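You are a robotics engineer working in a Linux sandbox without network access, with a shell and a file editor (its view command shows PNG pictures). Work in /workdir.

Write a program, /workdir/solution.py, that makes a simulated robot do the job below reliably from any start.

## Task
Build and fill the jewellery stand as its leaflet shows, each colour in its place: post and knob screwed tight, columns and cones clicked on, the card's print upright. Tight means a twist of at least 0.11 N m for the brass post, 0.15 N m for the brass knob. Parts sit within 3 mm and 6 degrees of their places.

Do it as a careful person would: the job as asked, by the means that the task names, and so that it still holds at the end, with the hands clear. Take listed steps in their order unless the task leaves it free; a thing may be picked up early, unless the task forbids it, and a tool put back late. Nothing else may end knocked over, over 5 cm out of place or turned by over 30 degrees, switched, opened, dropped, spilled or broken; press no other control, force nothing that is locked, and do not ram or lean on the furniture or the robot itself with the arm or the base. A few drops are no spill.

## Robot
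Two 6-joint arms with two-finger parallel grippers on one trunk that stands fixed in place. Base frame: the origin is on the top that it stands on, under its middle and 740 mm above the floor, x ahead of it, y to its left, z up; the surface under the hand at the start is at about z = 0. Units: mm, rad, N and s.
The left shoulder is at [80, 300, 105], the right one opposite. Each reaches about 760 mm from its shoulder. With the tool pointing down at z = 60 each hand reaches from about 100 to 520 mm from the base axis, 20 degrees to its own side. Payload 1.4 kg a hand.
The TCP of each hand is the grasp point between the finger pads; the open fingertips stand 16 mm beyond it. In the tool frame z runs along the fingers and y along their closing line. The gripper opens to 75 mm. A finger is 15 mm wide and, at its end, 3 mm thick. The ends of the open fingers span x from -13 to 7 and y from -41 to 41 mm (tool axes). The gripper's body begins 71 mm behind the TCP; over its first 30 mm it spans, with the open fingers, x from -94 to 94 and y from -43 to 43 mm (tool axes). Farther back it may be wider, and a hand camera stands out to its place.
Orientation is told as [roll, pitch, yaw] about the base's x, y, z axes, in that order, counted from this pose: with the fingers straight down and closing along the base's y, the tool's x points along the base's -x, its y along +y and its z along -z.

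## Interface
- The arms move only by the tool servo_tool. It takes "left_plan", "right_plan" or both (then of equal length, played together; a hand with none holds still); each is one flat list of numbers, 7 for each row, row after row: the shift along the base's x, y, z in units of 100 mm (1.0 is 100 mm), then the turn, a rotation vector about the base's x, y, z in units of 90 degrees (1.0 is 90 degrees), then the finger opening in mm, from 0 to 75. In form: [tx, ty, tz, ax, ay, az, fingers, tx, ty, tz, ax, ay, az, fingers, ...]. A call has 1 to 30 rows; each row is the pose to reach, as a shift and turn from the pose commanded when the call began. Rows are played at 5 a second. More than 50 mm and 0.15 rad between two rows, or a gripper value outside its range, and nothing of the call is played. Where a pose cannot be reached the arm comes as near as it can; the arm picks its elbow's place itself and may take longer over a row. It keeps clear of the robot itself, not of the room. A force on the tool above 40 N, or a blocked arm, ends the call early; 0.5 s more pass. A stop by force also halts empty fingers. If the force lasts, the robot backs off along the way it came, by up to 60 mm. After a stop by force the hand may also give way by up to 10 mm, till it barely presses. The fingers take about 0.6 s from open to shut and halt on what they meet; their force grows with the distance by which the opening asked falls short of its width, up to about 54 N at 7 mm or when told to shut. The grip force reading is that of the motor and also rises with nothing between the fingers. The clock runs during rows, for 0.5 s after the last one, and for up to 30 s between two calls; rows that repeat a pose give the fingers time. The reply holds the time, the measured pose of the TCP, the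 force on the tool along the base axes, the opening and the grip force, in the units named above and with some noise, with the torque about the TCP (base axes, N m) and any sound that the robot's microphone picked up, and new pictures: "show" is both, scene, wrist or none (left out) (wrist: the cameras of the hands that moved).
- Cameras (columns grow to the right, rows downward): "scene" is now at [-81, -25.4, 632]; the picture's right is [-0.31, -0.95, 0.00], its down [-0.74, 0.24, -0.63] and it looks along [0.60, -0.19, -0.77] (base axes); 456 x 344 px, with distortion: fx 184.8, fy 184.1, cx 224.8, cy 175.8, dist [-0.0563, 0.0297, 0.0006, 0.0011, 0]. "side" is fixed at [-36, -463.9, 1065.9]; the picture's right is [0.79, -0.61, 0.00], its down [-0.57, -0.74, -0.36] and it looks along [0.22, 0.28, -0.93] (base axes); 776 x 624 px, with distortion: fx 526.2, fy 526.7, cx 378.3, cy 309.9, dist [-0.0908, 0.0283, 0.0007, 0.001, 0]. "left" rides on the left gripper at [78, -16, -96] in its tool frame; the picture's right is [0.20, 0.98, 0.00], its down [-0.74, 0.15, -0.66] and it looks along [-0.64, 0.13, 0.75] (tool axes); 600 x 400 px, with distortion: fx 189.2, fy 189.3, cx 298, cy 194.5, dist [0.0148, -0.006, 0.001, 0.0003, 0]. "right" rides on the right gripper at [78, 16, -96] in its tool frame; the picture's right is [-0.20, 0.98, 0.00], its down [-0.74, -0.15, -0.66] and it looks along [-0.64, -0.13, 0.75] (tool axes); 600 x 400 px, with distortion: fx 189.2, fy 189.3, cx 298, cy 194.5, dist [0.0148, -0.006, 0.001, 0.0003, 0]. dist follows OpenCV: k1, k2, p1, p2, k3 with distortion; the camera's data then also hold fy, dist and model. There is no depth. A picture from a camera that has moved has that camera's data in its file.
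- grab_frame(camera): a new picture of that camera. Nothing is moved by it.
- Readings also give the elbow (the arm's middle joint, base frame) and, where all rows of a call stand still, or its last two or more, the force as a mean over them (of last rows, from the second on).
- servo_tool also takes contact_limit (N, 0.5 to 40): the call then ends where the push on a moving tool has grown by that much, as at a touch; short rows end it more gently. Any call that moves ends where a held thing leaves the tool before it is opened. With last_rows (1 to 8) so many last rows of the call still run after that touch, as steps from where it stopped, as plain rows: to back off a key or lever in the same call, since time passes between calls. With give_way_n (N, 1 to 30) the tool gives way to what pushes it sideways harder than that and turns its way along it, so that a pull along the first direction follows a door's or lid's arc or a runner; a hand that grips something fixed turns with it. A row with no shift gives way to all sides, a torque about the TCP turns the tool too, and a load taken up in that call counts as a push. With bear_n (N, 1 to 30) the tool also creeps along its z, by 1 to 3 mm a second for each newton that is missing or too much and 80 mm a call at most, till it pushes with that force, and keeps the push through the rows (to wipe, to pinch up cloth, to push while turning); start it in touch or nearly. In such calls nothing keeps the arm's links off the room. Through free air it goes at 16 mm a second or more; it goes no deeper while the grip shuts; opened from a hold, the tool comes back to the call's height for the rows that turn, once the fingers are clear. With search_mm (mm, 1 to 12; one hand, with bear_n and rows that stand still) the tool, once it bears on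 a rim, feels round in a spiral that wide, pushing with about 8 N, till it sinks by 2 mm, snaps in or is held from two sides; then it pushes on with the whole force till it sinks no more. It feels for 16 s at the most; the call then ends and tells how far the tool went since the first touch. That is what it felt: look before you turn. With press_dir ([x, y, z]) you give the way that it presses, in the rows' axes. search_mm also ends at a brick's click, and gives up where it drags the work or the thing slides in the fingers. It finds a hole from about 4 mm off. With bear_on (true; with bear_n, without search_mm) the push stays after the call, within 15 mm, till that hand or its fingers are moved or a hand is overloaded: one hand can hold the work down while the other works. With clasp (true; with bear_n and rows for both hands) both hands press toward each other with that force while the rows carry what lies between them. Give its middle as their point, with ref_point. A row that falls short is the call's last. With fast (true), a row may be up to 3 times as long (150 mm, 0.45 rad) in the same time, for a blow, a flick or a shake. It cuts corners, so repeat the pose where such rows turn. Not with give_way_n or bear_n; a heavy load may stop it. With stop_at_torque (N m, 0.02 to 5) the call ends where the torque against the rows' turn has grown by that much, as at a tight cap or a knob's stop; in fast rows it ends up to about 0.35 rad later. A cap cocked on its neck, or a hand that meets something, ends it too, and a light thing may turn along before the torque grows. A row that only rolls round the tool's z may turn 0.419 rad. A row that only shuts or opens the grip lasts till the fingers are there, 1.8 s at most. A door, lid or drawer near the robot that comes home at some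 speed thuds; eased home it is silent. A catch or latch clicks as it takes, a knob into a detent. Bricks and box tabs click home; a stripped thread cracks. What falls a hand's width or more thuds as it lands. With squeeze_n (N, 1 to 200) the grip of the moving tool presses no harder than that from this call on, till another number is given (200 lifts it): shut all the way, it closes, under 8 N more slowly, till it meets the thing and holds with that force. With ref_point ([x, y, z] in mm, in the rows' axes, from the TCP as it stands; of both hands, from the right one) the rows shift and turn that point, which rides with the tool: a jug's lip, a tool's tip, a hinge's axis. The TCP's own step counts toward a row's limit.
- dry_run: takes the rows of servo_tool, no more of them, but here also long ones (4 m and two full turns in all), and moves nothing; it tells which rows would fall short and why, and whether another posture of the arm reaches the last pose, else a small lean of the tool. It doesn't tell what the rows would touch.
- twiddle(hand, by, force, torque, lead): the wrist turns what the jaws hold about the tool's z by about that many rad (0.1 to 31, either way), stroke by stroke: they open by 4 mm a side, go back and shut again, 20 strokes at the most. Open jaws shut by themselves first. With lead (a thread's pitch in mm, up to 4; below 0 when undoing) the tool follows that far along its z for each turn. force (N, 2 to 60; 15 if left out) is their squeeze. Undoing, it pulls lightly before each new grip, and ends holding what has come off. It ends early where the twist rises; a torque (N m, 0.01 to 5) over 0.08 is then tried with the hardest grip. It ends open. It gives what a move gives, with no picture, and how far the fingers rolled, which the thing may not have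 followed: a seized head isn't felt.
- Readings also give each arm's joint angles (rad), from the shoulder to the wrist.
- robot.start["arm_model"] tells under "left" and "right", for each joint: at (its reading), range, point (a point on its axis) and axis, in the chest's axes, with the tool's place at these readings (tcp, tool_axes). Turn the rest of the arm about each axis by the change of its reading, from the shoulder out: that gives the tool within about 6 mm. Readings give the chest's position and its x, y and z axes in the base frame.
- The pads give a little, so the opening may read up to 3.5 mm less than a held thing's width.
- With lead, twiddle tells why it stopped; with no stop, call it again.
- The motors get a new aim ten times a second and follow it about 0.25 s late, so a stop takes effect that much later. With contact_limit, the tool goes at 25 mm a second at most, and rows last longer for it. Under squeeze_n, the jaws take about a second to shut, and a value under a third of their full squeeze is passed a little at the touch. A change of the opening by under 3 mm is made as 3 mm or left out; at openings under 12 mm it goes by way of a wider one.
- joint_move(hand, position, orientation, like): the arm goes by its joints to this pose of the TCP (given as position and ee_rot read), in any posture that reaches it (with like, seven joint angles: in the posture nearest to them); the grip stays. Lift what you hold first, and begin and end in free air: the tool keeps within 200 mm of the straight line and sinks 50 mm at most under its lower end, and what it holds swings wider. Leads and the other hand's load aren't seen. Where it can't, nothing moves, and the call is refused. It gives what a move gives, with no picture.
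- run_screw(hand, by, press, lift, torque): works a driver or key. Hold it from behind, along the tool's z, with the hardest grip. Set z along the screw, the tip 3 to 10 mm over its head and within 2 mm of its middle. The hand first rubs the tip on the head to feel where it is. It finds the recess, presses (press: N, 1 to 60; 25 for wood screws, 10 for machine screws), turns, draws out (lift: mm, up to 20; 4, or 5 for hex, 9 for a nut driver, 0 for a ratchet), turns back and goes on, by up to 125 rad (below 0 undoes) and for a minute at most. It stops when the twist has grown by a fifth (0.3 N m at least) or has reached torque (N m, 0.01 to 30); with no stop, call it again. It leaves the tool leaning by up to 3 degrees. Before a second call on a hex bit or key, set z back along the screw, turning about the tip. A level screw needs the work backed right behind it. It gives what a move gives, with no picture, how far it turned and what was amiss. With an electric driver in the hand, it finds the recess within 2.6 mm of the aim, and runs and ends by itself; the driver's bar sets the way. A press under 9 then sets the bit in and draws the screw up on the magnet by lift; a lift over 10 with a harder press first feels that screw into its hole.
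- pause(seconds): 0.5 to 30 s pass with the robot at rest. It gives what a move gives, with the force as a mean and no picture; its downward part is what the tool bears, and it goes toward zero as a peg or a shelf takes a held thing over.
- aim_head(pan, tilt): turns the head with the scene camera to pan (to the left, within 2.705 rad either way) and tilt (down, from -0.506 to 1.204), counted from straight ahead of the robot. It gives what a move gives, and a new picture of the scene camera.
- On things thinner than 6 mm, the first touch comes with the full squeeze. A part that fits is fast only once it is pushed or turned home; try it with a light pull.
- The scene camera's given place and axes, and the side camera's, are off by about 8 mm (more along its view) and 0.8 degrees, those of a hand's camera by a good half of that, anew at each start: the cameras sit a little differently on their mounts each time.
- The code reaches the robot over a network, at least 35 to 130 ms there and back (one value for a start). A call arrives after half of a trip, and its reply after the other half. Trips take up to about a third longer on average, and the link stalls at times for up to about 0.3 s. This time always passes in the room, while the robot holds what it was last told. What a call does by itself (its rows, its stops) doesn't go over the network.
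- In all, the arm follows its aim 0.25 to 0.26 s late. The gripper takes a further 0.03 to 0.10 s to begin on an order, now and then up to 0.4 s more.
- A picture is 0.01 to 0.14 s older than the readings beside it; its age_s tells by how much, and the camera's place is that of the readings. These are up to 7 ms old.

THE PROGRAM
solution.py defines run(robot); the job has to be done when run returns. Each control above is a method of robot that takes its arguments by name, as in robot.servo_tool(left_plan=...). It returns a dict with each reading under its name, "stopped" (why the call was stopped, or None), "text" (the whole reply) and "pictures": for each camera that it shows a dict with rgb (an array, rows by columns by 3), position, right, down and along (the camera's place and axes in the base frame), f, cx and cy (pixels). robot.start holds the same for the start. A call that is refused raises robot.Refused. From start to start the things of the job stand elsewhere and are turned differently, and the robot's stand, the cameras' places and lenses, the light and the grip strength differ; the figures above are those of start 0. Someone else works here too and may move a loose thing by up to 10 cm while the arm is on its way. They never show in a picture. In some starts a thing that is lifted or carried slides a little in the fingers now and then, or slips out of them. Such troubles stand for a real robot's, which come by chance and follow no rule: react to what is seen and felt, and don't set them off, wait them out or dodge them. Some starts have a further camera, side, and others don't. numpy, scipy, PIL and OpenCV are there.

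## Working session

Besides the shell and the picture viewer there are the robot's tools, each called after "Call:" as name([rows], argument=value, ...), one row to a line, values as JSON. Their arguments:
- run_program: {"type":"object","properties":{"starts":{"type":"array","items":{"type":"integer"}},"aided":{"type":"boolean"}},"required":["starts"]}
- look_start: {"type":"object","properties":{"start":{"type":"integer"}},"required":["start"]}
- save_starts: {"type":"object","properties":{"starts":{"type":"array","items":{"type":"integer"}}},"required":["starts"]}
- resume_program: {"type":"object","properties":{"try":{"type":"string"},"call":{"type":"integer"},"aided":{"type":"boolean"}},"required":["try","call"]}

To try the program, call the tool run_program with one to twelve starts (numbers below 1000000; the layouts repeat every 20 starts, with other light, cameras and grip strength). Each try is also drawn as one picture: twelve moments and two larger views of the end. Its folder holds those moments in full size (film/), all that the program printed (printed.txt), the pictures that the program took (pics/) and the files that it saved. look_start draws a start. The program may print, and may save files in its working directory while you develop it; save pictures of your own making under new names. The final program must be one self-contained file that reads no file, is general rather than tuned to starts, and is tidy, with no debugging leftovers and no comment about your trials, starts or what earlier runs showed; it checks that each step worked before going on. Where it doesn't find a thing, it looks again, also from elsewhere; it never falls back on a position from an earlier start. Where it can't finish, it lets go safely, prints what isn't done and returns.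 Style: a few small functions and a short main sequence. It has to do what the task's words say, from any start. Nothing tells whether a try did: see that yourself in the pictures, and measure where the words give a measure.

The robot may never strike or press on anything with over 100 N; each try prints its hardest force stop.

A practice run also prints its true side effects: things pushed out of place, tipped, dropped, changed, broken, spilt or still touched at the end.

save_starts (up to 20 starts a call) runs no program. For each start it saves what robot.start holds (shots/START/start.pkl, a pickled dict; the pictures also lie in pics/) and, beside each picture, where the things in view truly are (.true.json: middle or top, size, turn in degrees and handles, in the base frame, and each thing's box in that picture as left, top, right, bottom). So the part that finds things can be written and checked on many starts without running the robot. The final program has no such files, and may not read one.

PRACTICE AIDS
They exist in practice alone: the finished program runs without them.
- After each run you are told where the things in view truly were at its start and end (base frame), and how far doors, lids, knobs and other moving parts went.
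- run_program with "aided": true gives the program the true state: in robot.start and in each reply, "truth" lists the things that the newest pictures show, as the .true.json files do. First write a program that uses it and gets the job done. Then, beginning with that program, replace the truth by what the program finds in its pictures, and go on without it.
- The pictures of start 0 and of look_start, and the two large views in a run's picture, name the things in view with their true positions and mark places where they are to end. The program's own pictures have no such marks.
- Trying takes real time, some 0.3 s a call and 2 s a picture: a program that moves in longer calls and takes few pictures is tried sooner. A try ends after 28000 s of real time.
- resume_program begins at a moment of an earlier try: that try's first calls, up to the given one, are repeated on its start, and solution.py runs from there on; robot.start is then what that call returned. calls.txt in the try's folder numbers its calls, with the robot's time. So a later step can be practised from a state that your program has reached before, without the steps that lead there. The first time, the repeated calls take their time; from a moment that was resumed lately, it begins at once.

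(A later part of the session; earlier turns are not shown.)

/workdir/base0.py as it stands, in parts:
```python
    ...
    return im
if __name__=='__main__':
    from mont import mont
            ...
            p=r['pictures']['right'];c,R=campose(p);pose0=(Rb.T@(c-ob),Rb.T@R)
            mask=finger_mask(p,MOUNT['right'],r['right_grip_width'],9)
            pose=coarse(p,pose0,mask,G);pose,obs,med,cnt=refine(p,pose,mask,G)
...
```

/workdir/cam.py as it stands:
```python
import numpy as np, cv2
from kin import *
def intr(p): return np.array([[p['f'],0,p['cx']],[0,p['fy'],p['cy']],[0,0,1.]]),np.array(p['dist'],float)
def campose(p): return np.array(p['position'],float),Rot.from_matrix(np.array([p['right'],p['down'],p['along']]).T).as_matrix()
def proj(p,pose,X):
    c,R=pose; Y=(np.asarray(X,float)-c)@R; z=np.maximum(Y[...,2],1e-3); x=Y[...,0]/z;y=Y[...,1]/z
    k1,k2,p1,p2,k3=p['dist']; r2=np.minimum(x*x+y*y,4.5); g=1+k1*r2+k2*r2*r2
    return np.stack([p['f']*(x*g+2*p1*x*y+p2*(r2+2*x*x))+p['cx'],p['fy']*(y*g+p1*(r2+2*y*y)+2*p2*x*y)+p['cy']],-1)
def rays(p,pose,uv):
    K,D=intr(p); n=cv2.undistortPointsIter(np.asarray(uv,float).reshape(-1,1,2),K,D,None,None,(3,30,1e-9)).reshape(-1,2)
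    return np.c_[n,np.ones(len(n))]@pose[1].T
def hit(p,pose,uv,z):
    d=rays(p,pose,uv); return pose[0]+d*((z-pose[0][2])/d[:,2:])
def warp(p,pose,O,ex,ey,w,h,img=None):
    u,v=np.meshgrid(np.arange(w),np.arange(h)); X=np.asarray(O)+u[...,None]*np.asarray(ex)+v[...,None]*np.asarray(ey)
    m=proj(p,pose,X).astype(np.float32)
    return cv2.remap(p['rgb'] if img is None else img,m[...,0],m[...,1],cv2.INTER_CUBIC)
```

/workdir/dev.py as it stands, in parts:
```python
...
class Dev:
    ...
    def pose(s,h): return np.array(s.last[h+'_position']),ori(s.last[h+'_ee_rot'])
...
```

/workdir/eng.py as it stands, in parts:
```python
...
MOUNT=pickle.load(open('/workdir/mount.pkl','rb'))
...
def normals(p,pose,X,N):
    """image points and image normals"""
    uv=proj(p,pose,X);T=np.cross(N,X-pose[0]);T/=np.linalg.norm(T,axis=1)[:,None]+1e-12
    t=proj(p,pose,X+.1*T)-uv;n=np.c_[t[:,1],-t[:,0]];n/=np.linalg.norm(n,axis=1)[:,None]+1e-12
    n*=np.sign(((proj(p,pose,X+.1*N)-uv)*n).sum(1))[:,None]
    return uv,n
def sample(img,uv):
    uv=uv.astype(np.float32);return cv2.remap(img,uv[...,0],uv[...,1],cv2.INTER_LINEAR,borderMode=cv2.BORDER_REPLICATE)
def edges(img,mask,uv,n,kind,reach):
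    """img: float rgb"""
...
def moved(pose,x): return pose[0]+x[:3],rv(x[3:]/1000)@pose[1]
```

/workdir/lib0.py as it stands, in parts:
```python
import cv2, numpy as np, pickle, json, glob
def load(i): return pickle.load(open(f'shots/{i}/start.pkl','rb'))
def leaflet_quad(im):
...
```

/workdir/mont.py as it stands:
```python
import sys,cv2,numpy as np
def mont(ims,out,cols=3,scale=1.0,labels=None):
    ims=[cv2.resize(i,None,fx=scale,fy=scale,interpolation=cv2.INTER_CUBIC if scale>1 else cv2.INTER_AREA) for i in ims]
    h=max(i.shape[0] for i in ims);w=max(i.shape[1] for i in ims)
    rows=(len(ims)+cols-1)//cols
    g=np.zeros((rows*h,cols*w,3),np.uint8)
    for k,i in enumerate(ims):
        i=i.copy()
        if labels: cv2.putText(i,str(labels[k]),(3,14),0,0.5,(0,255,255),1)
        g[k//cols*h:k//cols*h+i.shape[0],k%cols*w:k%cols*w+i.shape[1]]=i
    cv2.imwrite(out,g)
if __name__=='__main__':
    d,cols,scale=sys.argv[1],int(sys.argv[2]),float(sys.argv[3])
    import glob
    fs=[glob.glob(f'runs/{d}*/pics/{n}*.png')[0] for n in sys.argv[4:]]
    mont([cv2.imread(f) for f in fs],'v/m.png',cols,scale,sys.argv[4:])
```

```bash
cd /workdir
cat > hull.py <<'E'
from base0 import *
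from mont import mont
D=pickle.load(open('D.pkl','rb'))
n=3
V=[d for d in D[n] if d['good'] and d['med']<.22]
ob,Rb=V[0]['B']
for d in V: d['W']=(Rb@(d['pose'][0]+[0,0,2])+ob,Rb@d['pose'][1])
def show(xy,w,h,s,k=4):
    out=[]
    sc=[]
    for d in V:
        c=d['W'][0];X=np.array([[*xy,0],[*xy,h/2],[*xy,h]]);uv=proj(d['p'],d['W'],X)
        if (uv<10).any() or (uv>[590,390]).any() or (((X-c)@d['W'][1][:,2])<10).any() or d['mask'][uv[:,1].astype(int),uv[:,0].astype(int)].any(): continue
        sc.append((np.linalg.norm(uv[0]-uv[2]),id(d),d))
    for _,_,d in sorted(sc)[::-1][:k]:
        c=d['W'][0];t=np.array([*xy,0])-c;t[2]=0;t/=np.linalg.norm(t);e=np.cross(t,[0,0,1])
        im=warp(d['p'],d['W'],np.array([*xy,h+15])-e*w/2,e/s,np.array([0,0,-1/s]),int(w*s),int((h+30)*s))[:,:,::-1].copy()
        im=(255*(im/255)**.7).astype(np.uint8)
        for z in range(0,h+15,10): cv2.line(im,(0,int((h+15-z)*s)),(8,int((h+15-z)*s)),(0,0,255));cv2.putText(im,str(z),(8,int((h+15-z)*s)+4),0,.35,(0,0,255))
        for x in range(-40,41,10): cv2.line(im,(int((w/2+x)*s),0),(int((w/2+x)*s),8+8*(x==0)),(0,0,255))
        cv2.putText(im,'%.0f %.0f'%(np.linalg.norm(c[:2]-xy),c[2]),(30,28),0,.4,(255,0,0))
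        out.append(im)
    return out
if __name__=='__main__':
  d=V[2];print(hit(d['p'],d['W'],[[186,10]],20))
  for name,xy,w,h in(('cone',(321,-412),50,44),):pass
  ims=show((321,-412),60,50,6,3)+show((456,-467),80,90,4,2)+show((363,-514),90,20,4,1)+show((325,5),90,20,4,2)+show((232,75),50,20,7,2)
  mont(ims,'v/m.png',5)
E
python3 hull.py
```

```text
[[ 250.63199515 -483.50310796   20.        ]]
```

View /workdir/v/m.png

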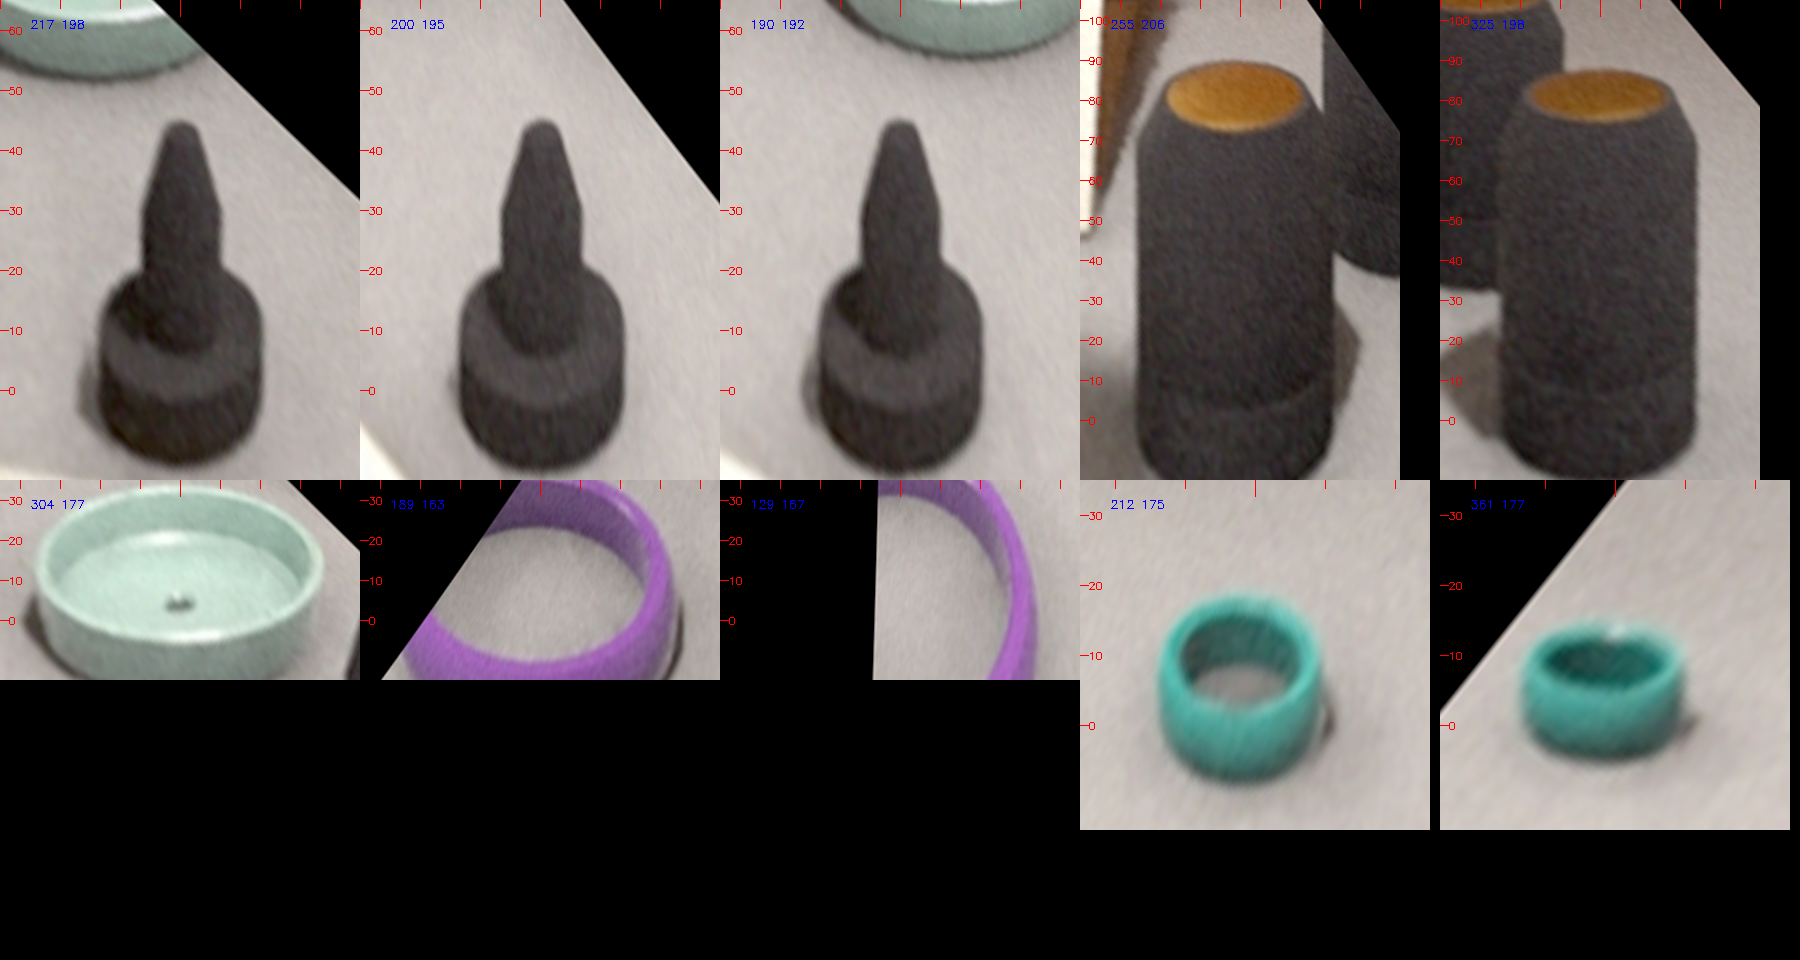

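```bash
cd /workdir; cat > fing.py <<'E'
from eng import *
from mont import mont
np.set_printoptions(precision=2,suppress=True,linewidth=200)
# polyline edges of the y+ finger (y from its inner face)
F=dict(tx=5.,tz=16.,ty=2.2, ax=5.,ay=5.6,az=-10., bx=6.,by=22.5,bz=-52., ix=-9.,iz=14.,jx=-45.,jz=-25.,iy=0.,bias=0.)
def lines(F,s,g,camy):
    L=[]
    T=np.array([F['tx'],F['ty'],F['tz']]);A=np.array([F['ax'],F['ay'],F['az']]);B=np.array([F['bx'],F['by'],F['bz']])
    I=np.array([F['ix'],F['iy'],F['iz']]);Jj=np.array([F['jx'],F['iy'],F['jz']])
    seg=lambda a,b,n,t0,t1:a+np.linspace(t0,t1,n)[:,None]*(b-a)
    L.append((seg(T,A,10,.15,.8),A-T,(0,1,0),0));L.append((seg(A,B,20,.15,.9),B-A,(0,1,0),1))
    if g/2>s*camy+8: L.append((seg(I,Jj,20,.2,1),Jj-I,(0,-1,0),2))
    L.append((np.array([[F['tx'],1.1,F['tz']]]*3),np.array([0,1,0.]),(1,0,1),3))
    X=np.vstack([l[0] for l in L]);Tn=np.vstack([np.tile(l[1],(len(l[0]),1)) for l in L]);O=np.vstack([np.tile(l[2],(len(l[0]),1)) for l in L]).astype(float);K=np.concatenate([[l[3]]*len(l[0]) for l in L])
    X=X+[0,g/2,0];m=np.array([1,s,1])
    return X*m,Tn*m,O*m,K
def model(F,g,h):
    a=[lines(F,s,g,16 if h=='right' else -16) for s in(1,-1)]
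    return [np.concatenate([x[i] for x in a]) for i in range(4)]
def obs(F,p,g,h,pose,reach):
    X,T,O,K=model(F,g,h);N=np.cross(X-pose[0],T);N/=np.linalg.norm(N,axis=1)[:,None];N*=np.sign((N*O).sum(1))[:,None]
    uv,n=normals(p,pose,X,N);img=p['rgb'].astype(np.float32)
    d,w=edges(img*.55,np.zeros(img.shape[:2],np.uint8),uv,n,'black',reach)
    return uv+d[:,None]*n,n,w,K
SIG=np.array([3,3,3,6,6,6.])
def res(F,V,h,x): 
    return np.concatenate([(((proj(p,mpose(h,x),model(F,g,h)[0])-q)*n).sum(1)+F['bias'])*w for p,g,(q,n,w,K) in V])/.3
def mpose(h,x): return moved(MOUNT[h],x)
S=[]
for i in range(20):
    st=pickle.load(open(f'shots/{i}/start.pkl','rb'))
    for h in('left','right'):
        if h=='right' and i in(1,3,7): continue
        S.append(dict(h=h,P=[(st['pictures'][h],st[h+'_grip_width'])],x=np.zeros(6),n=(i,h)))
for i in(1,3,7):
    S.append(dict(h='right',P=[(r['pictures']['right'],r['right_grip_width']) for t,r in pickle.load(open(f'runs/004_start{i}/log.pkl','rb')) if r.get('pictures')][:24],x=np.zeros(6),n=(i,'R')))
keys=list(F)
for it,reach in enumerate((12,9,6,4,3,2,2,2)):
    Hs=np.eye(len(keys))/9;gs=np.zeros(len(keys));Hs[keys.index('tz'),keys.index('tz')]+=0;tot=[]
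    if it==0:F0=dict(F)
    gs+=np.array([F[k]-F0[k] for k in keys])/9
    for s in S:
        V=[(p,g,obs(F,p,g,s['h'],mpose(s['h'],s['x']),reach)) for p,g in s['P']];k=1/np.sqrt(len(V))**.5
        r=least_squares(lambda x:np.r_[res(F,V,s['h'],x)*k,x/SIG],s['x'],loss='soft_l1',f_scale=reach/2);s['x']=r.x;s['V']=V
        r0=res(F,V,s['h'],r.x);W=k/np.sqrt(1+(r0/reach*2)**2);tot.append(np.abs(r0[r0!=0])*.3)
        Jp=np.vstack([np.array([(res(F,V,s['h'],r.x+e*.01)-r0)/.01 for e in np.eye(6)]).T*W[:,None],np.diag(1/SIG)])
        A=np.vstack([np.c_[np.array([(res({**F,k:F[k]+.01},V,s['h'],r.x)-r0)/.01 for k in keys]).T,r0]*W[:,None],np.c_[np.zeros((6,len(keys))),r.x/SIG]])
        A=A-Jp@np.linalg.solve(Jp.T@Jp,Jp.T@A);Hs+=A[:,:-1].T@A[:,:-1];gs+=A[:,:-1].T@A[:,-1];s['cov']=np.sqrt(np.diag(np.linalg.inv(Jp.T@Jp)))
    if it>0:
        for k,x in zip(keys,-np.linalg.solve(Hs,gs)): F[k]+=x
    print(np.median(np.concatenate(tot)))
print({k:round(float(v),2) for k,v in F.items()})
for h in('left','right'): X=np.array([s['x'] for s in S if s['h']==h]);print(h,X.mean(0),X.std(0))
for s in S[-3:]: print(s['n'],s['x'],MOUNT['right'][1].T@s['x'][:3],MOUNT['right'][1].T@s['x'][3:],s['cov'])
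ims=[]
s=S[-2]
for p,g,(q,n,w,K) in s['V'][1:4]:
    z=5;im=cv2.resize(p['rgb'][150:270,220:400,::-1],None,fx=z,fy=z,interpolation=cv2.INTER_CUBIC)
    for a in proj(p,mpose('right',s['x']),model(F,g,'right')[0]): cv2.circle(im,tuple(np.round((a-[220,150]+.5)*z-.5).astype(int)),1,(0,0,255),-1)
    ims.append(im)
mont(ims,'v/m.png',2,.9)
pickle.dump(F,open('F.pkl','wb'))
E
time python3 fing.py
```

```text
0.4622108068048435
0.41115536038166395
0.3171716133722726
0.23352468366897117
0.1836540610908685
0.17204583914563862
0.1543791117880291
0.16056967097302866
{'tx': 4.25, 'tz': 15.6, 'ty': 3.48, 'ax': 7.61, 'ay': 6.26, 'az': -15.04, 'bx': 10.15, 'by': 20.05, 'bz': -55.12, 'ix': -8.95, 'iz': 19.24, 'jx': -41.1, 'jz': -27.64, 'iy': 2.3, 'bias': 1.16}
left [-1.06  1.64  3.35 11.7  -7.06 -0.54] [ 5.55  8.35  8.03 59.38 40.88 48.05]
right [  0.42  -1.85  -1.75 -17.54   5.25  -8.35] [2.98 2.19 3.52 4.07 5.16 3.89]
(1, 'R') [  2.04  -1.29  -5.73 -18.22   6.83 -10.27] [-1.68  2.46 -5.46] [10.39 19.16  3.06] [0.08 0.12 0.11 0.57 0.84 0.84]
(3, 'R') [  1.55  -3.2   -1.41 -18.04   2.57 -11.81] [-3.45  0.27 -1.63] [ 6.19 20.69  2.35] [0.07 0.11 0.11 0.55 0.87 0.85]
(7, 'R') [  2.69   0.99   1.39 -24.07  -3.03 -13.  ] [ 0.43 -3.05 -0.81] [ 1.93 26.77  6.08] [0.08 0.12 0.11 0.56 0.94 0.9 ]
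real	0m12.205s
user	0m15.984s
sys	0m0.946s
```

View /workdir/v/m.png

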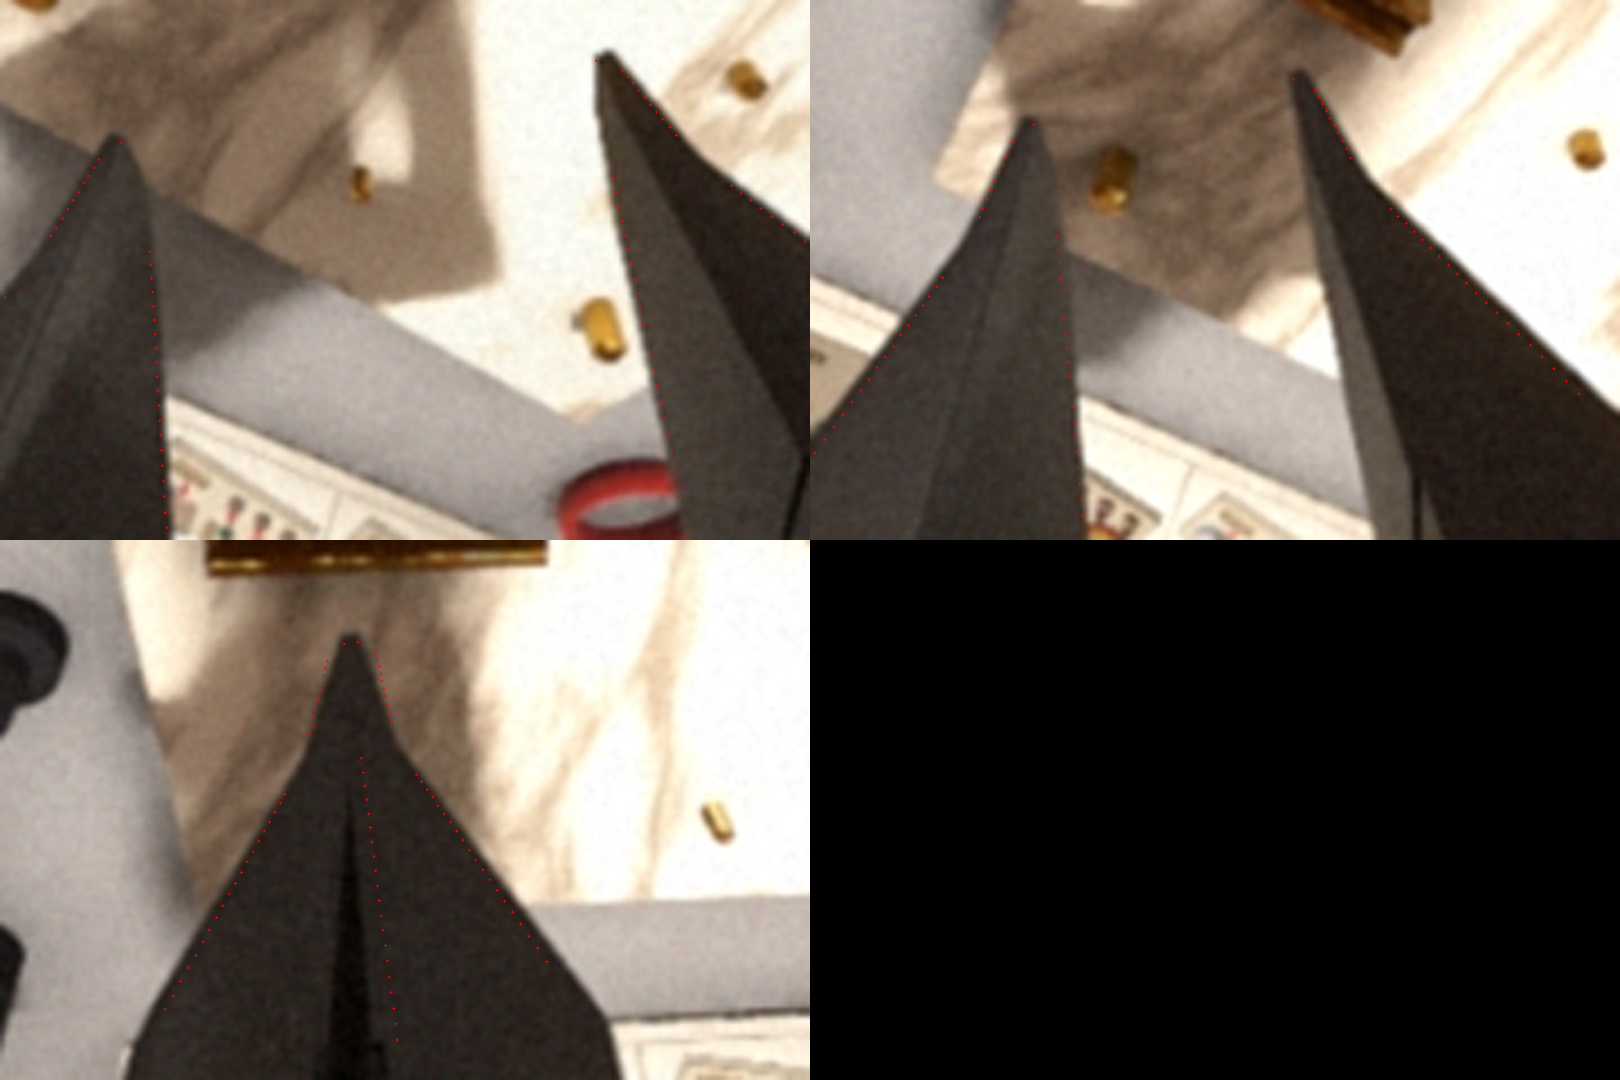

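```bash
cd /workdir; cat > fing.py <<'E'
from eng import *
from mont import mont
np.set_printoptions(precision=2,suppress=True,linewidth=200)
F=dict(tx=5.,tz=16.,ty=1.8, ax=5.,ay=5.6,az=-10., bx=6.,by=22.5,bz=-52., ix=-9.,iz=14.,jx=-45.,jz=-25.,iy=0.,jy=0.,cx=5.,bias=0.)
def lines(F,s,g):
    L=[]
    T=np.array([F['tx'],F['ty'],F['tz']]);A=np.array([F['ax'],F['ay'],F['az']]);B=np.array([F['bx'],F['by'],F['bz']])
    I=np.array([F['ix'],F['iy'],F['iz']]);Jj=np.array([F['jx'],F['jy'],F['jz']])
    seg=lambda a,b,n,t0,t1:a+np.linspace(t0,t1,n)[:,None]*(b-a)
    L.append((seg(T,A,10,.15,.8),A-T,(0,1,0),0));L.append((seg(A,B,20,.15,.9),B-A,(0,1,0),1))
    if g>60 or (g>30 and s<0): L.append((seg(I,Jj,20,.2,1),Jj-I,(0,-1,0),2))
    L.append((np.array([[F['cx'],.9,16]]*3),np.array([0,1,0.]),(1,0,1),3))
    X=np.vstack([l[0] for l in L]);Tn=np.vstack([np.tile(l[1],(len(l[0]),1)) for l in L]);O=np.vstack([np.tile(l[2],(len(l[0]),1)) for l in L]).astype(float);K=np.concatenate([[l[3]]*len(l[0]) for l in L])
    X=X+[0,g/2,0];m=np.array([1,s,1])
    return X*m,Tn*m,O*m,K
def model(F,g,h):
    a=[lines(F,s*(1 if h=='right' else 1),g if h=='right' or g>60 else g) for s in(1,-1)]
    return [np.concatenate([x[i] for x in a]) for i in range(4)]
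def pts(F,p,g,h,pose):
    X,T,O,K=model(F,g,h);N=np.cross(X-pose[0],T);N/=np.linalg.norm(N,axis=1)[:,None];N*=np.sign((N*O).sum(1))[:,None]
    return X,*normals(p,pose,X,N),K
def obs(F,p,g,h,pose,reach):
    X,uv,n,K=pts(F,p,g,h,pose);img=p['rgb'].astype(np.float32)
    d,w=edges(img*.55,np.zeros(img.shape[:2],np.uint8),uv,n,'black',reach)
    return uv+d[:,None]*n,n,w,K
SIG=np.array([3,3,3,5,5,5.])
def res(F,V,h,x): 
    return np.concatenate([(((proj(p,mpose(h,x),model(F,g,h)[0])-q)*n).sum(1)+F['bias'])*w for p,g,(q,n,w,K) in V])
def mpose(h,x): return moved(MOUNT[h],x)
def coarse(s):
    p,g=s['P'][0];h=s['h'];X,uv,n,K=pts(F,p,g,h,MOUNT[h]);L=cv2.GaussianBlur(np.log(p['rgb'].astype(np.float32).mean(-1)+15),(0,0),1)
    x=np.random.default_rng(0).normal(size=(4000,3))*3.5;q=proj(p,MOUNT[h],X[None]-x[:,None])
    sc=np.clip(sample(L,q+1.5*n)-sample(L,q-1.5*n),-.1,.3).mean(1);s['x']=np.r_[x[sc.argmax()],0,0,0];s['sc']=sc.max()
S=[]
for i in range(20):
    st=pickle.load(open(f'shots/{i}/start.pkl','rb'))
    for h in('left','right'):
        if h=='right' and i in(1,3,7): continue
        S.append(dict(h=h,P=[(st['pictures'][h],st[h+'_grip_width'])],x=np.zeros(6),n=(i,h)))
for i in(1,3,7):
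    S.append(dict(h='right',P=[(r['pictures']['right'],r['right_grip_width']) for t,r in pickle.load(open(f'runs/004_start{i}/log.pkl','rb')) if r.get('pictures')][:24],x=np.zeros(6),n=(i,'R')))
for s in S: coarse(s)
print(np.array([s['sc'] for s in S]));S=[s for s in S if s['sc']>.2]
keys=list(F);F0=dict(F);PS=np.array([{'bias':.05,'tz':.01}.get(k,3) for k in keys])
for it,reach in enumerate((4,3,3,2,2,2,2,2,2,2)):
    Hs=np.diag(1/PS**2);gs=np.array([F[k]-F0[k] for k in keys])/PS**2;tot=[]
    for s in S:
        V=[(p,g,obs(F,p,g,s['h'],mpose(s['h'],s['x']),reach)) for p,g in s['P']];k=1/len(V)**.25/1.
        for _ in range(3):
            r0=res(F,V,s['h'],s['x']);W=k/np.sqrt(1+(r0/reach*5)**2)
            Jp=np.vstack([np.array([(res(F,V,s['h'],s['x']+e*.01)-r0)/.01 for e in np.eye(6)]).T*W[:,None],np.diag(1/SIG)])
            if _<2:s['x']=s['x']-np.linalg.solve(Jp.T@Jp,Jp.T@np.r_[r0*W,s['x']/SIG])
        s['V']=V;tot.append(np.abs(r0[r0!=0]))
        A=np.vstack([np.c_[np.array([(res({**F,k:F[k]+.01},V,s['h'],s['x'])-r0)/.01 for k in keys]).T,r0]*W[:,None],np.c_[np.zeros((6,len(keys))),s['x']/SIG]])
        A=A-Jp@np.linalg.solve(Jp.T@Jp,Jp.T@A);Hs+=A[:,:-1].T@A[:,:-1];gs+=A[:,:-1].T@A[:,-1];s['cov']=np.sqrt(np.diag(np.linalg.inv(Jp.T@Jp)))
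    for k,x in zip(keys,-np.linalg.solve(Hs,gs)): F[k]+=x
    print(np.median(np.concatenate(tot)).round(3),end=' ')
print({k:round(float(v),2) for k,v in F.items()})
for h in('left','right'): X=np.array([s['x'] for s in S if s['h']==h]);print(h,len(X),X.mean(0),X.std(0))
for s in S[-3:]: print(s['n'],s['x'],MOUNT['right'][1].T@s['x'][:3],MOUNT['right'][1].T@s['x'][3:],s['cov'])
ims=[]
s=S[-2]
for p,g,(q,n,w,K) in s['V'][1:4]:
    z=5;im=cv2.resize(p['rgb'][150:270,220:400,::-1],None,fx=z,fy=z,interpolation=cv2.INTER_CUBIC)
    for a in proj(p,mpose('right',s['x']),model(F,g,'right')[0]): cv2.circle(im,tuple(np.round((a-[220,150]+.5)*z-.5).astype(int)),1,(0,0,255),-1)
    ims.append(im)
mont(ims,'v/m.png',3,.7)
pickle.dump(F,open('F.pkl','wb'))
E
time python3 fing.py
```

```text
[0.29 0.25 0.26 0.26 0.23 0.27 0.15 0.22 0.29 0.22 0.28 0.19 0.28 0.25 0.24 0.18 0.27 0.22 0.29 0.24 0.24 0.28 0.19 0.27 0.21 0.28 0.2  0.26 0.22 0.28 0.25 0.28 0.22 0.21 0.21 0.27 0.23 0.22 0.3
 0.24]
0.373 0.241 0.16 0.14 0.133 0.134 0.133 0.133 0.133 0.134 {'tx': 7.81, 'tz': 16.0, 'ty': 1.02, 'ax': 7.98, 'ay': 6.48, 'az': -14.87, 'bx': 8.14, 'by': 21.88, 'bz': -52.25, 'ix': -5.19, 'iz': 10.54, 'jx': -40.49, 'jz': -28.96, 'iy': -1.15, 'jy': 1.05, 'cx': 4.8, 'bias': 0.0}
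left 18 [-1.22  0.2   1.29 -0.37  0.16 -0.12] [4.04 2.55 3.19 3.35 2.02 1.99]
right 18 [ 0.33  0.01 -0.6  -1.32 -0.21 -0.43] [2.84 2.37 3.01 2.37 2.23 2.29]
(1, 'R') [ 1.83  0.34 -4.43 -2.77 -0.06 -4.1 ] [-0.04  1.5  -4.57] [ 0.5   4.75 -1.3 ] [0.22 0.29 0.32 1.7  2.44 2.03]
(3, 'R') [ 1.28 -1.53 -0.35 -3.26 -3.   -4.71] [-1.75 -0.48 -0.88] [-2.27  5.95 -1.06] [0.21 0.28 0.31 1.67 2.52 2.02]
(7, 'R') [ 2.1   2.82  2.49 -5.54 -5.81 -5.54] [ 2.34 -3.62  0.15] [-4.56  8.62  0.15] [0.22 0.27 0.31 1.65 2.66 2.03]
real	0m8.947s
user	0m8.777s
sys	0m0.432s
```

View /workdir/v/m.png

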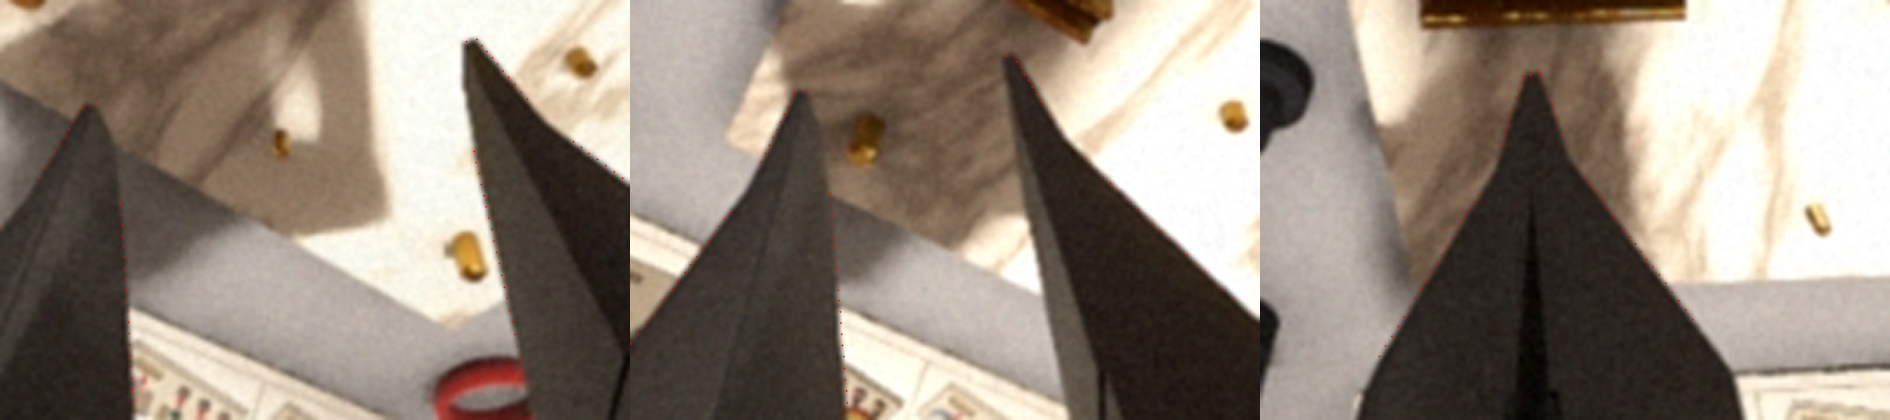

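```bash
cd /workdir
mkdir -p src; cat > src/a_geom.py <<'E'
"""Builds and fills the jewellery stand.

The arms' readings are a few degrees off, so each arm first calibrates itself
against the marble base. Every part is then found, gripped and set down by
fitting its known outline to the pictures of the hand camera.
Lengths are in mm, angles in rad. A pose is (position, rotation matrix).
"""
import functools
import itertools

import cv2
import numpy as np

UP = np.array([0.0, 0.0, 1.0])
EYE = np.eye(3)


class Trouble(Exception):
    """A step did not work."""


# ---------------------------------------------------------------- geometry

def vec(*values):
    return np.array(values, float)


def unit(v):
    return v / (np.linalg.norm(v, axis=-1, keepdims=True) + 1e-12)


def rot(rotvec):
    return cv2.Rodrigues(np.asarray(rotvec, float))[0]


def rotvec(R):
    return cv2.Rodrigues(np.ascontiguousarray(R))[0].ravel()


def about(axis, angle):
    """Rotation matrices about coordinate axis 0, 1 or 2, for an angle or an array of them."""
    c, s = np.cos(angle), np.sin(angle)
    i, j = (axis + 1) % 3, (axis + 2) % 3
    R = np.zeros(np.shape(angle) + (3, 3))
    R[..., axis, axis] = 1
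    R[..., i, i], R[..., j, j], R[..., j, i], R[..., i, j] = c, c, s, -s
    return R


def wrap(angle):
    return (angle + np.pi) % (2 * np.pi) - np.pi


def compose(a, b):
    return a[0] + a[1] @ b[0], a[1] @ b[1]


def inverse(a):
    return -a[1].T @ a[0], a[1].T


def apply(pose, points):
    return np.asarray(points, float) @ pose[1].T + pose[0]


def nudged(pose, change):
    """The pose shifted by change[:3] and turned about its own origin by change[3:]."""
    return pose[0] + change[:3], rot(change[3:]) @ pose[1]


def difference(a, b):
    return np.r_[a[0] - b[0], rotvec(a[1] @ b[1].T)]


def slopes(function, size, step=1e-5):
    """Jacobian of a function at the zero vector of this size."""
    at_zero = function(np.zeros(size))
    return np.array([(function(e * step) - at_zero) / step for e in np.eye(size)]).T


def hand_axes(yaw, lean):
    """Tool axes with the camera behind the fingers as seen along yaw, the fingertips leaning forward."""
    return about(2, yaw) @ about(1, np.pi - np.asarray(lean))


def heading(R):
    """Yaw and lean of tool axes."""
    return np.arctan2(-R[0, 1], R[1, 1]), np.arctan2(-R[2, 0], -R[2, 2])

E
cat > src/b_shapes.py <<'E'

# ---------------------------------------------------------------- the kit

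class Lathe:
    """A round part: its profile as (radius, height) from the foot up, and the radius of its bore."""

    def __init__(self, profile, bore=0.0):
        self.profile, self.bore = np.array(profile, float), bore
        self.radius, self.height = self.profile.max(0)
        pieces = zip(self.profile, self.profile[1:])
        self.slices = np.vstack([np.linspace(a, b, 2 + int(abs(b[1] - a[1]) / 1.5)) for a, b in pieces])

    def covers(self, eye, points, grow=0.0):
        """Which rays from the eye through the points meet the part (all in its own frame)."""
        ray = points - eye
        t = (self.slices[:, 1] - eye[2]) / (ray[:, 2:] + 1e-9)
        rho = np.hypot(eye[0] + ray[:, :1] * t, eye[1] + ray[:, 1:2] * t)
        rho[t < 0] = 1e9
        return (rho <= self.slices[:, 0] + grow).any(1) & ~(rho < self.bore - grow).all(1)

    def outline(self, eye, step=1.5):
        """Points of the outline seen from the eye, and their outward normals."""
        facing, away = np.arctan2(eye[1], eye[0]), np.hypot(eye[0], eye[1])
        rims = list(self.profile) + [(self.bore, z) for z in (0, self.height) if self.bore]
        points, tangents = [], []
        for r, z in rims:
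            a = facing + np.linspace(0, 2 * np.pi, max(10, int(2 * np.pi * r / step)), endpoint=False)
            points.append(np.c_[r * np.cos(a), r * np.sin(a), z + 0 * a])
            tangents.append(np.c_[-np.sin(a), np.cos(a), 0 * a])
        for (r0, z0), (r1, z1) in zip(self.profile, self.profile[1:]):
            slope = (r1 - r0) / max(z1 - z0, 1e-6)
            reach, n = r0 + slope * (eye[2] - z0), int((z1 - z0) / step)
            if n and abs(reach) < away:
                z = z0 + (z1 - z0) * (np.arange(n) + 0.5) / n
                r = r0 + slope * (z - z0)
                for a in facing + np.arccos(reach / away) * vec(1, -1):
                    points.append(np.c_[r * np.cos(a), r * np.sin(a), z])
                    tangents.append(np.tile([slope * np.cos(a), slope * np.sin(a), 1], (n, 1)))
        points = np.vstack(points)
        normals = unit(np.cross(points - eye, np.vstack(tangents)))
        ahead, behind = (self.covers(eye, points + s * normals) for s in (0.25, -0.25))
        normals[ahead] *= -1
        return points[ahead != behind], normals[ahead != behind]


class Block:
    """A box standing on its foot, with chamfers along its top and bottom."""

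    def __init__(self, length, width, low, high, chamfer=0.0):
        self.half, self.low, self.height, self.chamfer = vec(length, width) / 2, low, high, chamfer
        self.radius = np.linalg.norm(self.half)

    def covers(self, eye, points, grow=0.0):
        ray = points - eye + 1e-9
        a = (np.r_[-self.half - grow, self.low] - eye) / ray
        b = (np.r_[self.half + grow, self.height + grow] - eye) / ray
        enter, leave = np.minimum(a, b).max(1), np.maximum(a, b).min(1)
        return (enter < leave) & (leave > 0)

    def outline(self, eye, step=1.5):
        c, points, normals = self.chamfer, [], []
        for axis, sign in itertools.product((0, 1), (1, -1)):
            out, along, half = sign * EYE[axis], EYE[1 - axis], self.half[axis]
            corners = np.array([(half - c, self.low), (half, self.low + c),
                                (half, self.height - c), (half - c, self.height)])
            d, z = corners[np.argmax((corners[:, 0] - eye @ out) / (eye[2] - corners[:, 1]))]
            end = self.half[1 - axis] - 2 * c - 1
            line = d * out + z * UP + np.arange(-end, end, step)[:, None] * along
            normal = unit(np.cross(line - eye, along))
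            points.append(line)
            normals.append(normal * np.sign(normal @ out)[:, None])
        for corner in itertools.product((1, -1), (1, -1)):
            z = np.arange(self.low + c + 1, self.height - c - 1, step)
            line = np.c_[np.tile(self.half * corner, (len(z), 1)), z]
            normal = unit(np.cross(line - eye, UP))
            normal *= np.sign(normal[:, :2] @ (self.half * corner))[:, None]
            free = ~self.covers(eye, line + 0.25 * normal)
            points.append(line[free])
            normals.append(normal[free])
        return np.vstack(points), np.vstack(normals)


TOP = 18.0
SLAB = Block(299.6, 169.6, 2, TOP, 2)
SLOT = Block(70, 13, 0, 13)
BIG_PEG = Lathe([(5.7, 0), (5.7, 17.8), (4, 19.5)])
SMALL_PEG = Lathe([(3.75, 0), (3.75, 7.9)])
STUD = Lathe([(2.95, 0), (2.95, 10.1), (2.6, 10.4)])
POST = Lathe([(9, 0), (9, 14), (6, 14), (6, 92), (9, 92), (9, 100), (2.5, 100), (2.5, 114)])
DISH = Lathe([(34.5, 0), (36, 2), (36, 15.5), (35.2, 16.5)])
KNOB = Lathe([(9, 0), (9, 14), (15, 16), (15, 24), (12, 26)])
COLUMN = Lathe([(24.7, 0), (24.7, 69), (19, 81.5)])
CONE = Lathe([(13.7, 0), (13.7, 10.5), (6.7, 10.5), (6.7, 29), (2.7, 44)])
BANGLE = Lathe([(32, 0), (34.3, 3), (35, 8), (34.3, 13), (32, 16)], 28)
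RING = Lathe([(10.8, 0), (11.7, 2.5), (11.7, 7.5), (10.8, 10)], 8.5)
CARD = Block(60, 3, 0, 45)

# Places on the base, in its own frame: x to the right, y to the back.
POST_PLACE = vec(0, 40, TOP)
COLUMN_PLACES = [vec(-100, 35, TOP), vec(100, 35, TOP)]
CONE_PLACES = [vec(-110, -50, TOP), vec(-55, -50, TOP), vec(0, -50, TOP)]
CARD_PLACE = vec(90, -50, TOP)


class Thing:
    """A shape of some tint at a pose."""

    def __init__(self, name, shape, tint, position, axes=EYE):
        self.name, self.shape, self.tint = name, shape, tint
        self.pose = (np.array(position, float), axes)

    def at(self, pose):
        return Thing(self.name, self.shape, self.tint, *pose)

    def carried(self, frame):
        """This thing, given in a frame, as it stands where that frame is given."""
        return self.at(compose(frame, self.pose))

    def outline(self, eye, step=1.5):
        points, normals = self.shape.outline(apply(inverse(self.pose), eye), step)
        return apply(self.pose, points), normals @ self.pose[1].T

    def covers(self, eye, points, grow=0.0):
        back = inverse(self.pose)
        return self.shape.covers(apply(back, eye), apply(back, points), grow)

E
cat > src/c_vision.py <<'E'

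# ---------------------------------------------------------------- pictures

# tint: (hue, half width of its hues, least saturation)
HUES = {"brass": (38, 20, 0.5), "red": (0, 14, 0.5), "yellow": (45, 16, 0.5), "green": (130, 30, 0.3),
        "blue": (220, 24, 0.35), "purple": (282, 28, 0.3), "pink": (342, 18, 0.33),
        "teal": (172, 24, 0.3), "mint": (150, 60, 0.07)}

# One finger and the gripper's body as convex pieces, in the tool frame; y counts from the pad.
FINGER = [[(6, 0, 16), (6, 2.5, 16), (-8, 0, 14), (-8, 2.5, 14), (8, 0, -15), (8, 6.5, -15), (-30, 0, -15)],
          [(8, 0, -15), (8, 6.5, -15), (-30, 0, -15), (8, 0, -62), (8, 22, -52), (8, 23, -66),
           (-72, 0, -62), (-72, 23, -62)]]
BODY = list(itertools.product((7, -80), (-62, 62), (-60, -85)))


def ramp(x, low, high):
    return np.clip((x - low) / (high - low), 0, 1)


def sample(image, pixels):
    flat = np.ascontiguousarray(pixels.reshape(-1, 2), np.float32)
    padded = np.resize(flat, (-(-len(flat) // 1024) + 1, 1024, 2)) if len(flat) else np.zeros((1, 1, 2), "f")
    values = cv2.remap(image, padded, None, cv2.INTER_LINEAR, borderMode=cv2.BORDER_REPLICATE)
    return values.reshape((-1,) + image.shape[2:])[:len(flat)].reshape(pixels.shape[:-1] + image.shape[2:])


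class View:
    """A picture, the pose of its camera, and which of its pixels the hand itself hides."""

    def __init__(self, picture, pose):
        self.picture, self.pose = picture, pose
        self.rgb = picture["rgb"].astype(np.float32)
        self.free = np.zeros(self.rgb.shape[:2], np.float32)
        self.free[3:-3, 3:-3] = 1
        self.maps = {}

    def pixels(self, local):
        """Pixels of points given in the camera's frame."""
        p = self.picture
        k1, k2, p1, p2 = p["dist"][:4]
        depth = np.maximum(local[..., 2], 1e-3)
        x, y = local[..., 0] / depth, local[..., 1] / depth
        r2 = np.minimum(x * x + y * y, 4.5)
        k = 1 + k1 * r2 + k2 * r2 * r2
        u = p["f"] * (x * k + 2 * p1 * x * y + p2 * (r2 + 2 * x * x)) + p["cx"]
        v = p["fy"] * (y * k + p1 * (r2 + 2 * y * y) + 2 * p2 * x * y) + p["cy"]
        return np.where(local[..., 2:] > 10, np.clip(np.stack([u, v], -1), -3000, 3000), -3000)

    def project(self, points, pose=None):
        position, axes = pose or self.pose
        return self.pixels((points - position) @ axes)

    def trace(self, points, normals):
        """Pixels of outline points, and the outline's outward directions there."""
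        pixels = self.project(points)
        along = self.project(points + 0.1 * unit(np.cross(normals, points - self.pose[0]))) - pixels
        across = unit(along[:, ::-1] * [1, -1])
        outward = self.project(points + 0.1 * normals) - pixels
        return pixels, across * np.sign((across * outward).sum(1))[:, None]

    def hide_hand(self, mount, opening, margin):
        pieces = [np.array(BODY, float)]
        pieces += [(np.array(piece) + [0, opening / 2, 0]) * [1, s, 1] for piece in FINGER for s in (1, -1)]
        hidden = np.zeros(self.free.shape, np.uint8)
        for piece in pieces:
            cv2.fillConvexPoly(hidden, cv2.convexHull(np.round(self.project(piece, mount)).astype(np.int32)), 1)
        disc = cv2.getStructuringElement(cv2.MORPH_ELLIPSE, (2 * margin + 1,) * 2)
        self.free[cv2.dilate(hidden, disc) > 0] = 0

    @functools.cached_property
    def hsv(self):
        """Hue, saturation and value, with the colour cast of the grey surfaces taken out."""
        rgb = cv2.GaussianBlur(self.rgb, (0, 0), 0.6)
        high, low = rgb.max(2), rgb.min(2)
        grey = (high - low < 0.3 * high) & (high > 90) & (high < 235)
        cast = np.median(rgb[grey], 0) if grey.sum() > 500 else np.ones(3, np.float32)
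        return cv2.split(cv2.cvtColor(rgb * (cast.mean() / cast), cv2.COLOR_RGB2HSV))

    def likeness(self, tint):
        """A map that steps up by about 1 where a thing of this tint begins."""
        if tint not in self.maps:
            hue, saturation, value = self.hsv
            if tint in HUES:
                middle, width, least = HUES[tint]
                off = np.abs((hue - middle + 180) % 360 - 180)
                like = ramp(-off, -width - 8, -width) * ramp(saturation, 0.6 * least, 1.2 * least)
                like *= ramp(value, 12, 28)
            elif tint == "black":
                like = -2.0 * np.log(np.minimum(value, 125) + 8)
            else:
                like = {"light": 4.0, "dark": -3.0}[tint] * np.log(value + 15)
            self.maps[tint] = like.astype(np.float32)
        return self.maps[tint]

    def contrast(self, tint, pixels, outward, gap):
        """How well the picture shows an edge of this tint within gap pixels: from 0 to 1, 0 where hidden."""
        like = self.likeness(tint)
        inner, outer = pixels - gap * outward, pixels + gap * outward
        step = np.clip(sample(like, inner) - sample(like, outer), -0.3, 1)
        return step * sample(self.free, inner) * sample(self.free, outer)

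    def edges(self, tint, pixels, outward, reach):
        """The nearest edges of this tint across an outline: their pixels, and weights from 0 to 1."""
        offsets = np.arange(-reach - 2, reach + 2.1, 0.5)
        line = pixels[:, None] + offsets[:, None] * outward[:, None]
        sideways = 0.8 * outward[:, None, ::-1] * [1, -1]
        rgb, like = (sum(sample(image, line + k * sideways) for k in (-1, 0, 1)) / 3
                     for image in (self.rgb, self.likeness(tint)))
        change = 0.6 * (rgb[:, 6:-2] - rgb[:, 2:-6]) + 0.4 * (rgb[:, 7:-1] - rgb[:, 1:-7])
        strength = change[..., 2] if tint == "brass" else np.linalg.norm(change, axis=2)
        step = np.minimum(np.maximum(like[:, :-8], like[:, 2:-6]) - like[:, 8:], 1)
        peak = np.zeros(strength.shape, bool)
        peak[:, 1:-1] = (strength[:, 1:-1] >= strength[:, :-2]) & (strength[:, 1:-1] > strength[:, 2:])
        offsets = offsets[4:-4]
        quality = peak * ramp(step, 0.15, 0.6) * ramp(strength, 3, 12)
        score = quality * np.sqrt(np.abs(strength)) * np.exp(-0.8 * (offsets / reach) ** 2)
        rows, best = np.arange(len(pixels)), np.clip(score.argmax(1), 1, len(offsets) - 2)
        before, top, after = (strength[rows, best + k] for k in (-1, 0, 1))
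        shift = offsets[best] + 0.25 * np.clip((after - before) / np.maximum(2 * top - before - after, 1e-6), -1, 1)
        found = pixels + shift[:, None] * outward
        return found, quality[rows, best] * (sample(self.free, found) > 0.9)


def open_outline(view, thing, others=(), step=1.5):
    """The part of a thing's outline that is in the picture and clear of the hand and of the others."""
    eye = view.pose[0]
    points, normals = thing.outline(eye, step)
    keep = sample(view.free, view.project(points)) > 0.9
    for other in others:
        if other is not thing and other.shape is not SLAB and keep.any():
            keep[keep] = ~other.covers(eye, points[keep], 1.5)
    return points[keep], normals[keep]


EDGE_NOISE = 0.7


def fit(view, outlines, pixels_of, prior, reaches, start=None):
    """Finds the few numbers that lay outlines onto the picture's edges.

    outlines(x) gives (tint, points, normals) for each piece; pixels_of(x, points) says where
    these points show. x has a zero-mean prior of the given covariance.
    Returns x, the information that the edges give on it, and each piece's share of matched points.
    """
    x = np.zeros(len(prior)) if start is None else start
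    for reach in reaches:
        pieces = []
        for tint, points, normals in outlines(x):
            pixels = pixels_of(x, points)
            outward = unit(pixels_of(x, points + 0.1 * normals) - pixels) if normals.shape[1] == 3 else normals
            pieces.append((points, outward) + view.edges(tint, pixels, outward, reach))
        points, outward, found, weights = (np.concatenate(column) for column in zip(*pieces))
        for _ in range(3):
            def miss(dx):
                return ((pixels_of(x + dx, points) - found) * outward).sum(1)
            J, error = slopes(miss, len(x)), miss(0)
            w = weights / (1 + (4 * error / reach) ** 2) / EDGE_NOISE ** 2
            information = J.T @ (J * w[:, None])
            x = x - np.linalg.solve(information + np.linalg.inv(prior),
                                    J.T @ (w * error) + np.linalg.solve(prior, x))
    matched = (np.abs(miss(0)) < 0.9) & (weights > 0.3)
    return x, information, np.split(matched, np.cumsum([len(piece[0]) for piece in pieces])[:-1])

E
echo
```

```text
(no output)
```

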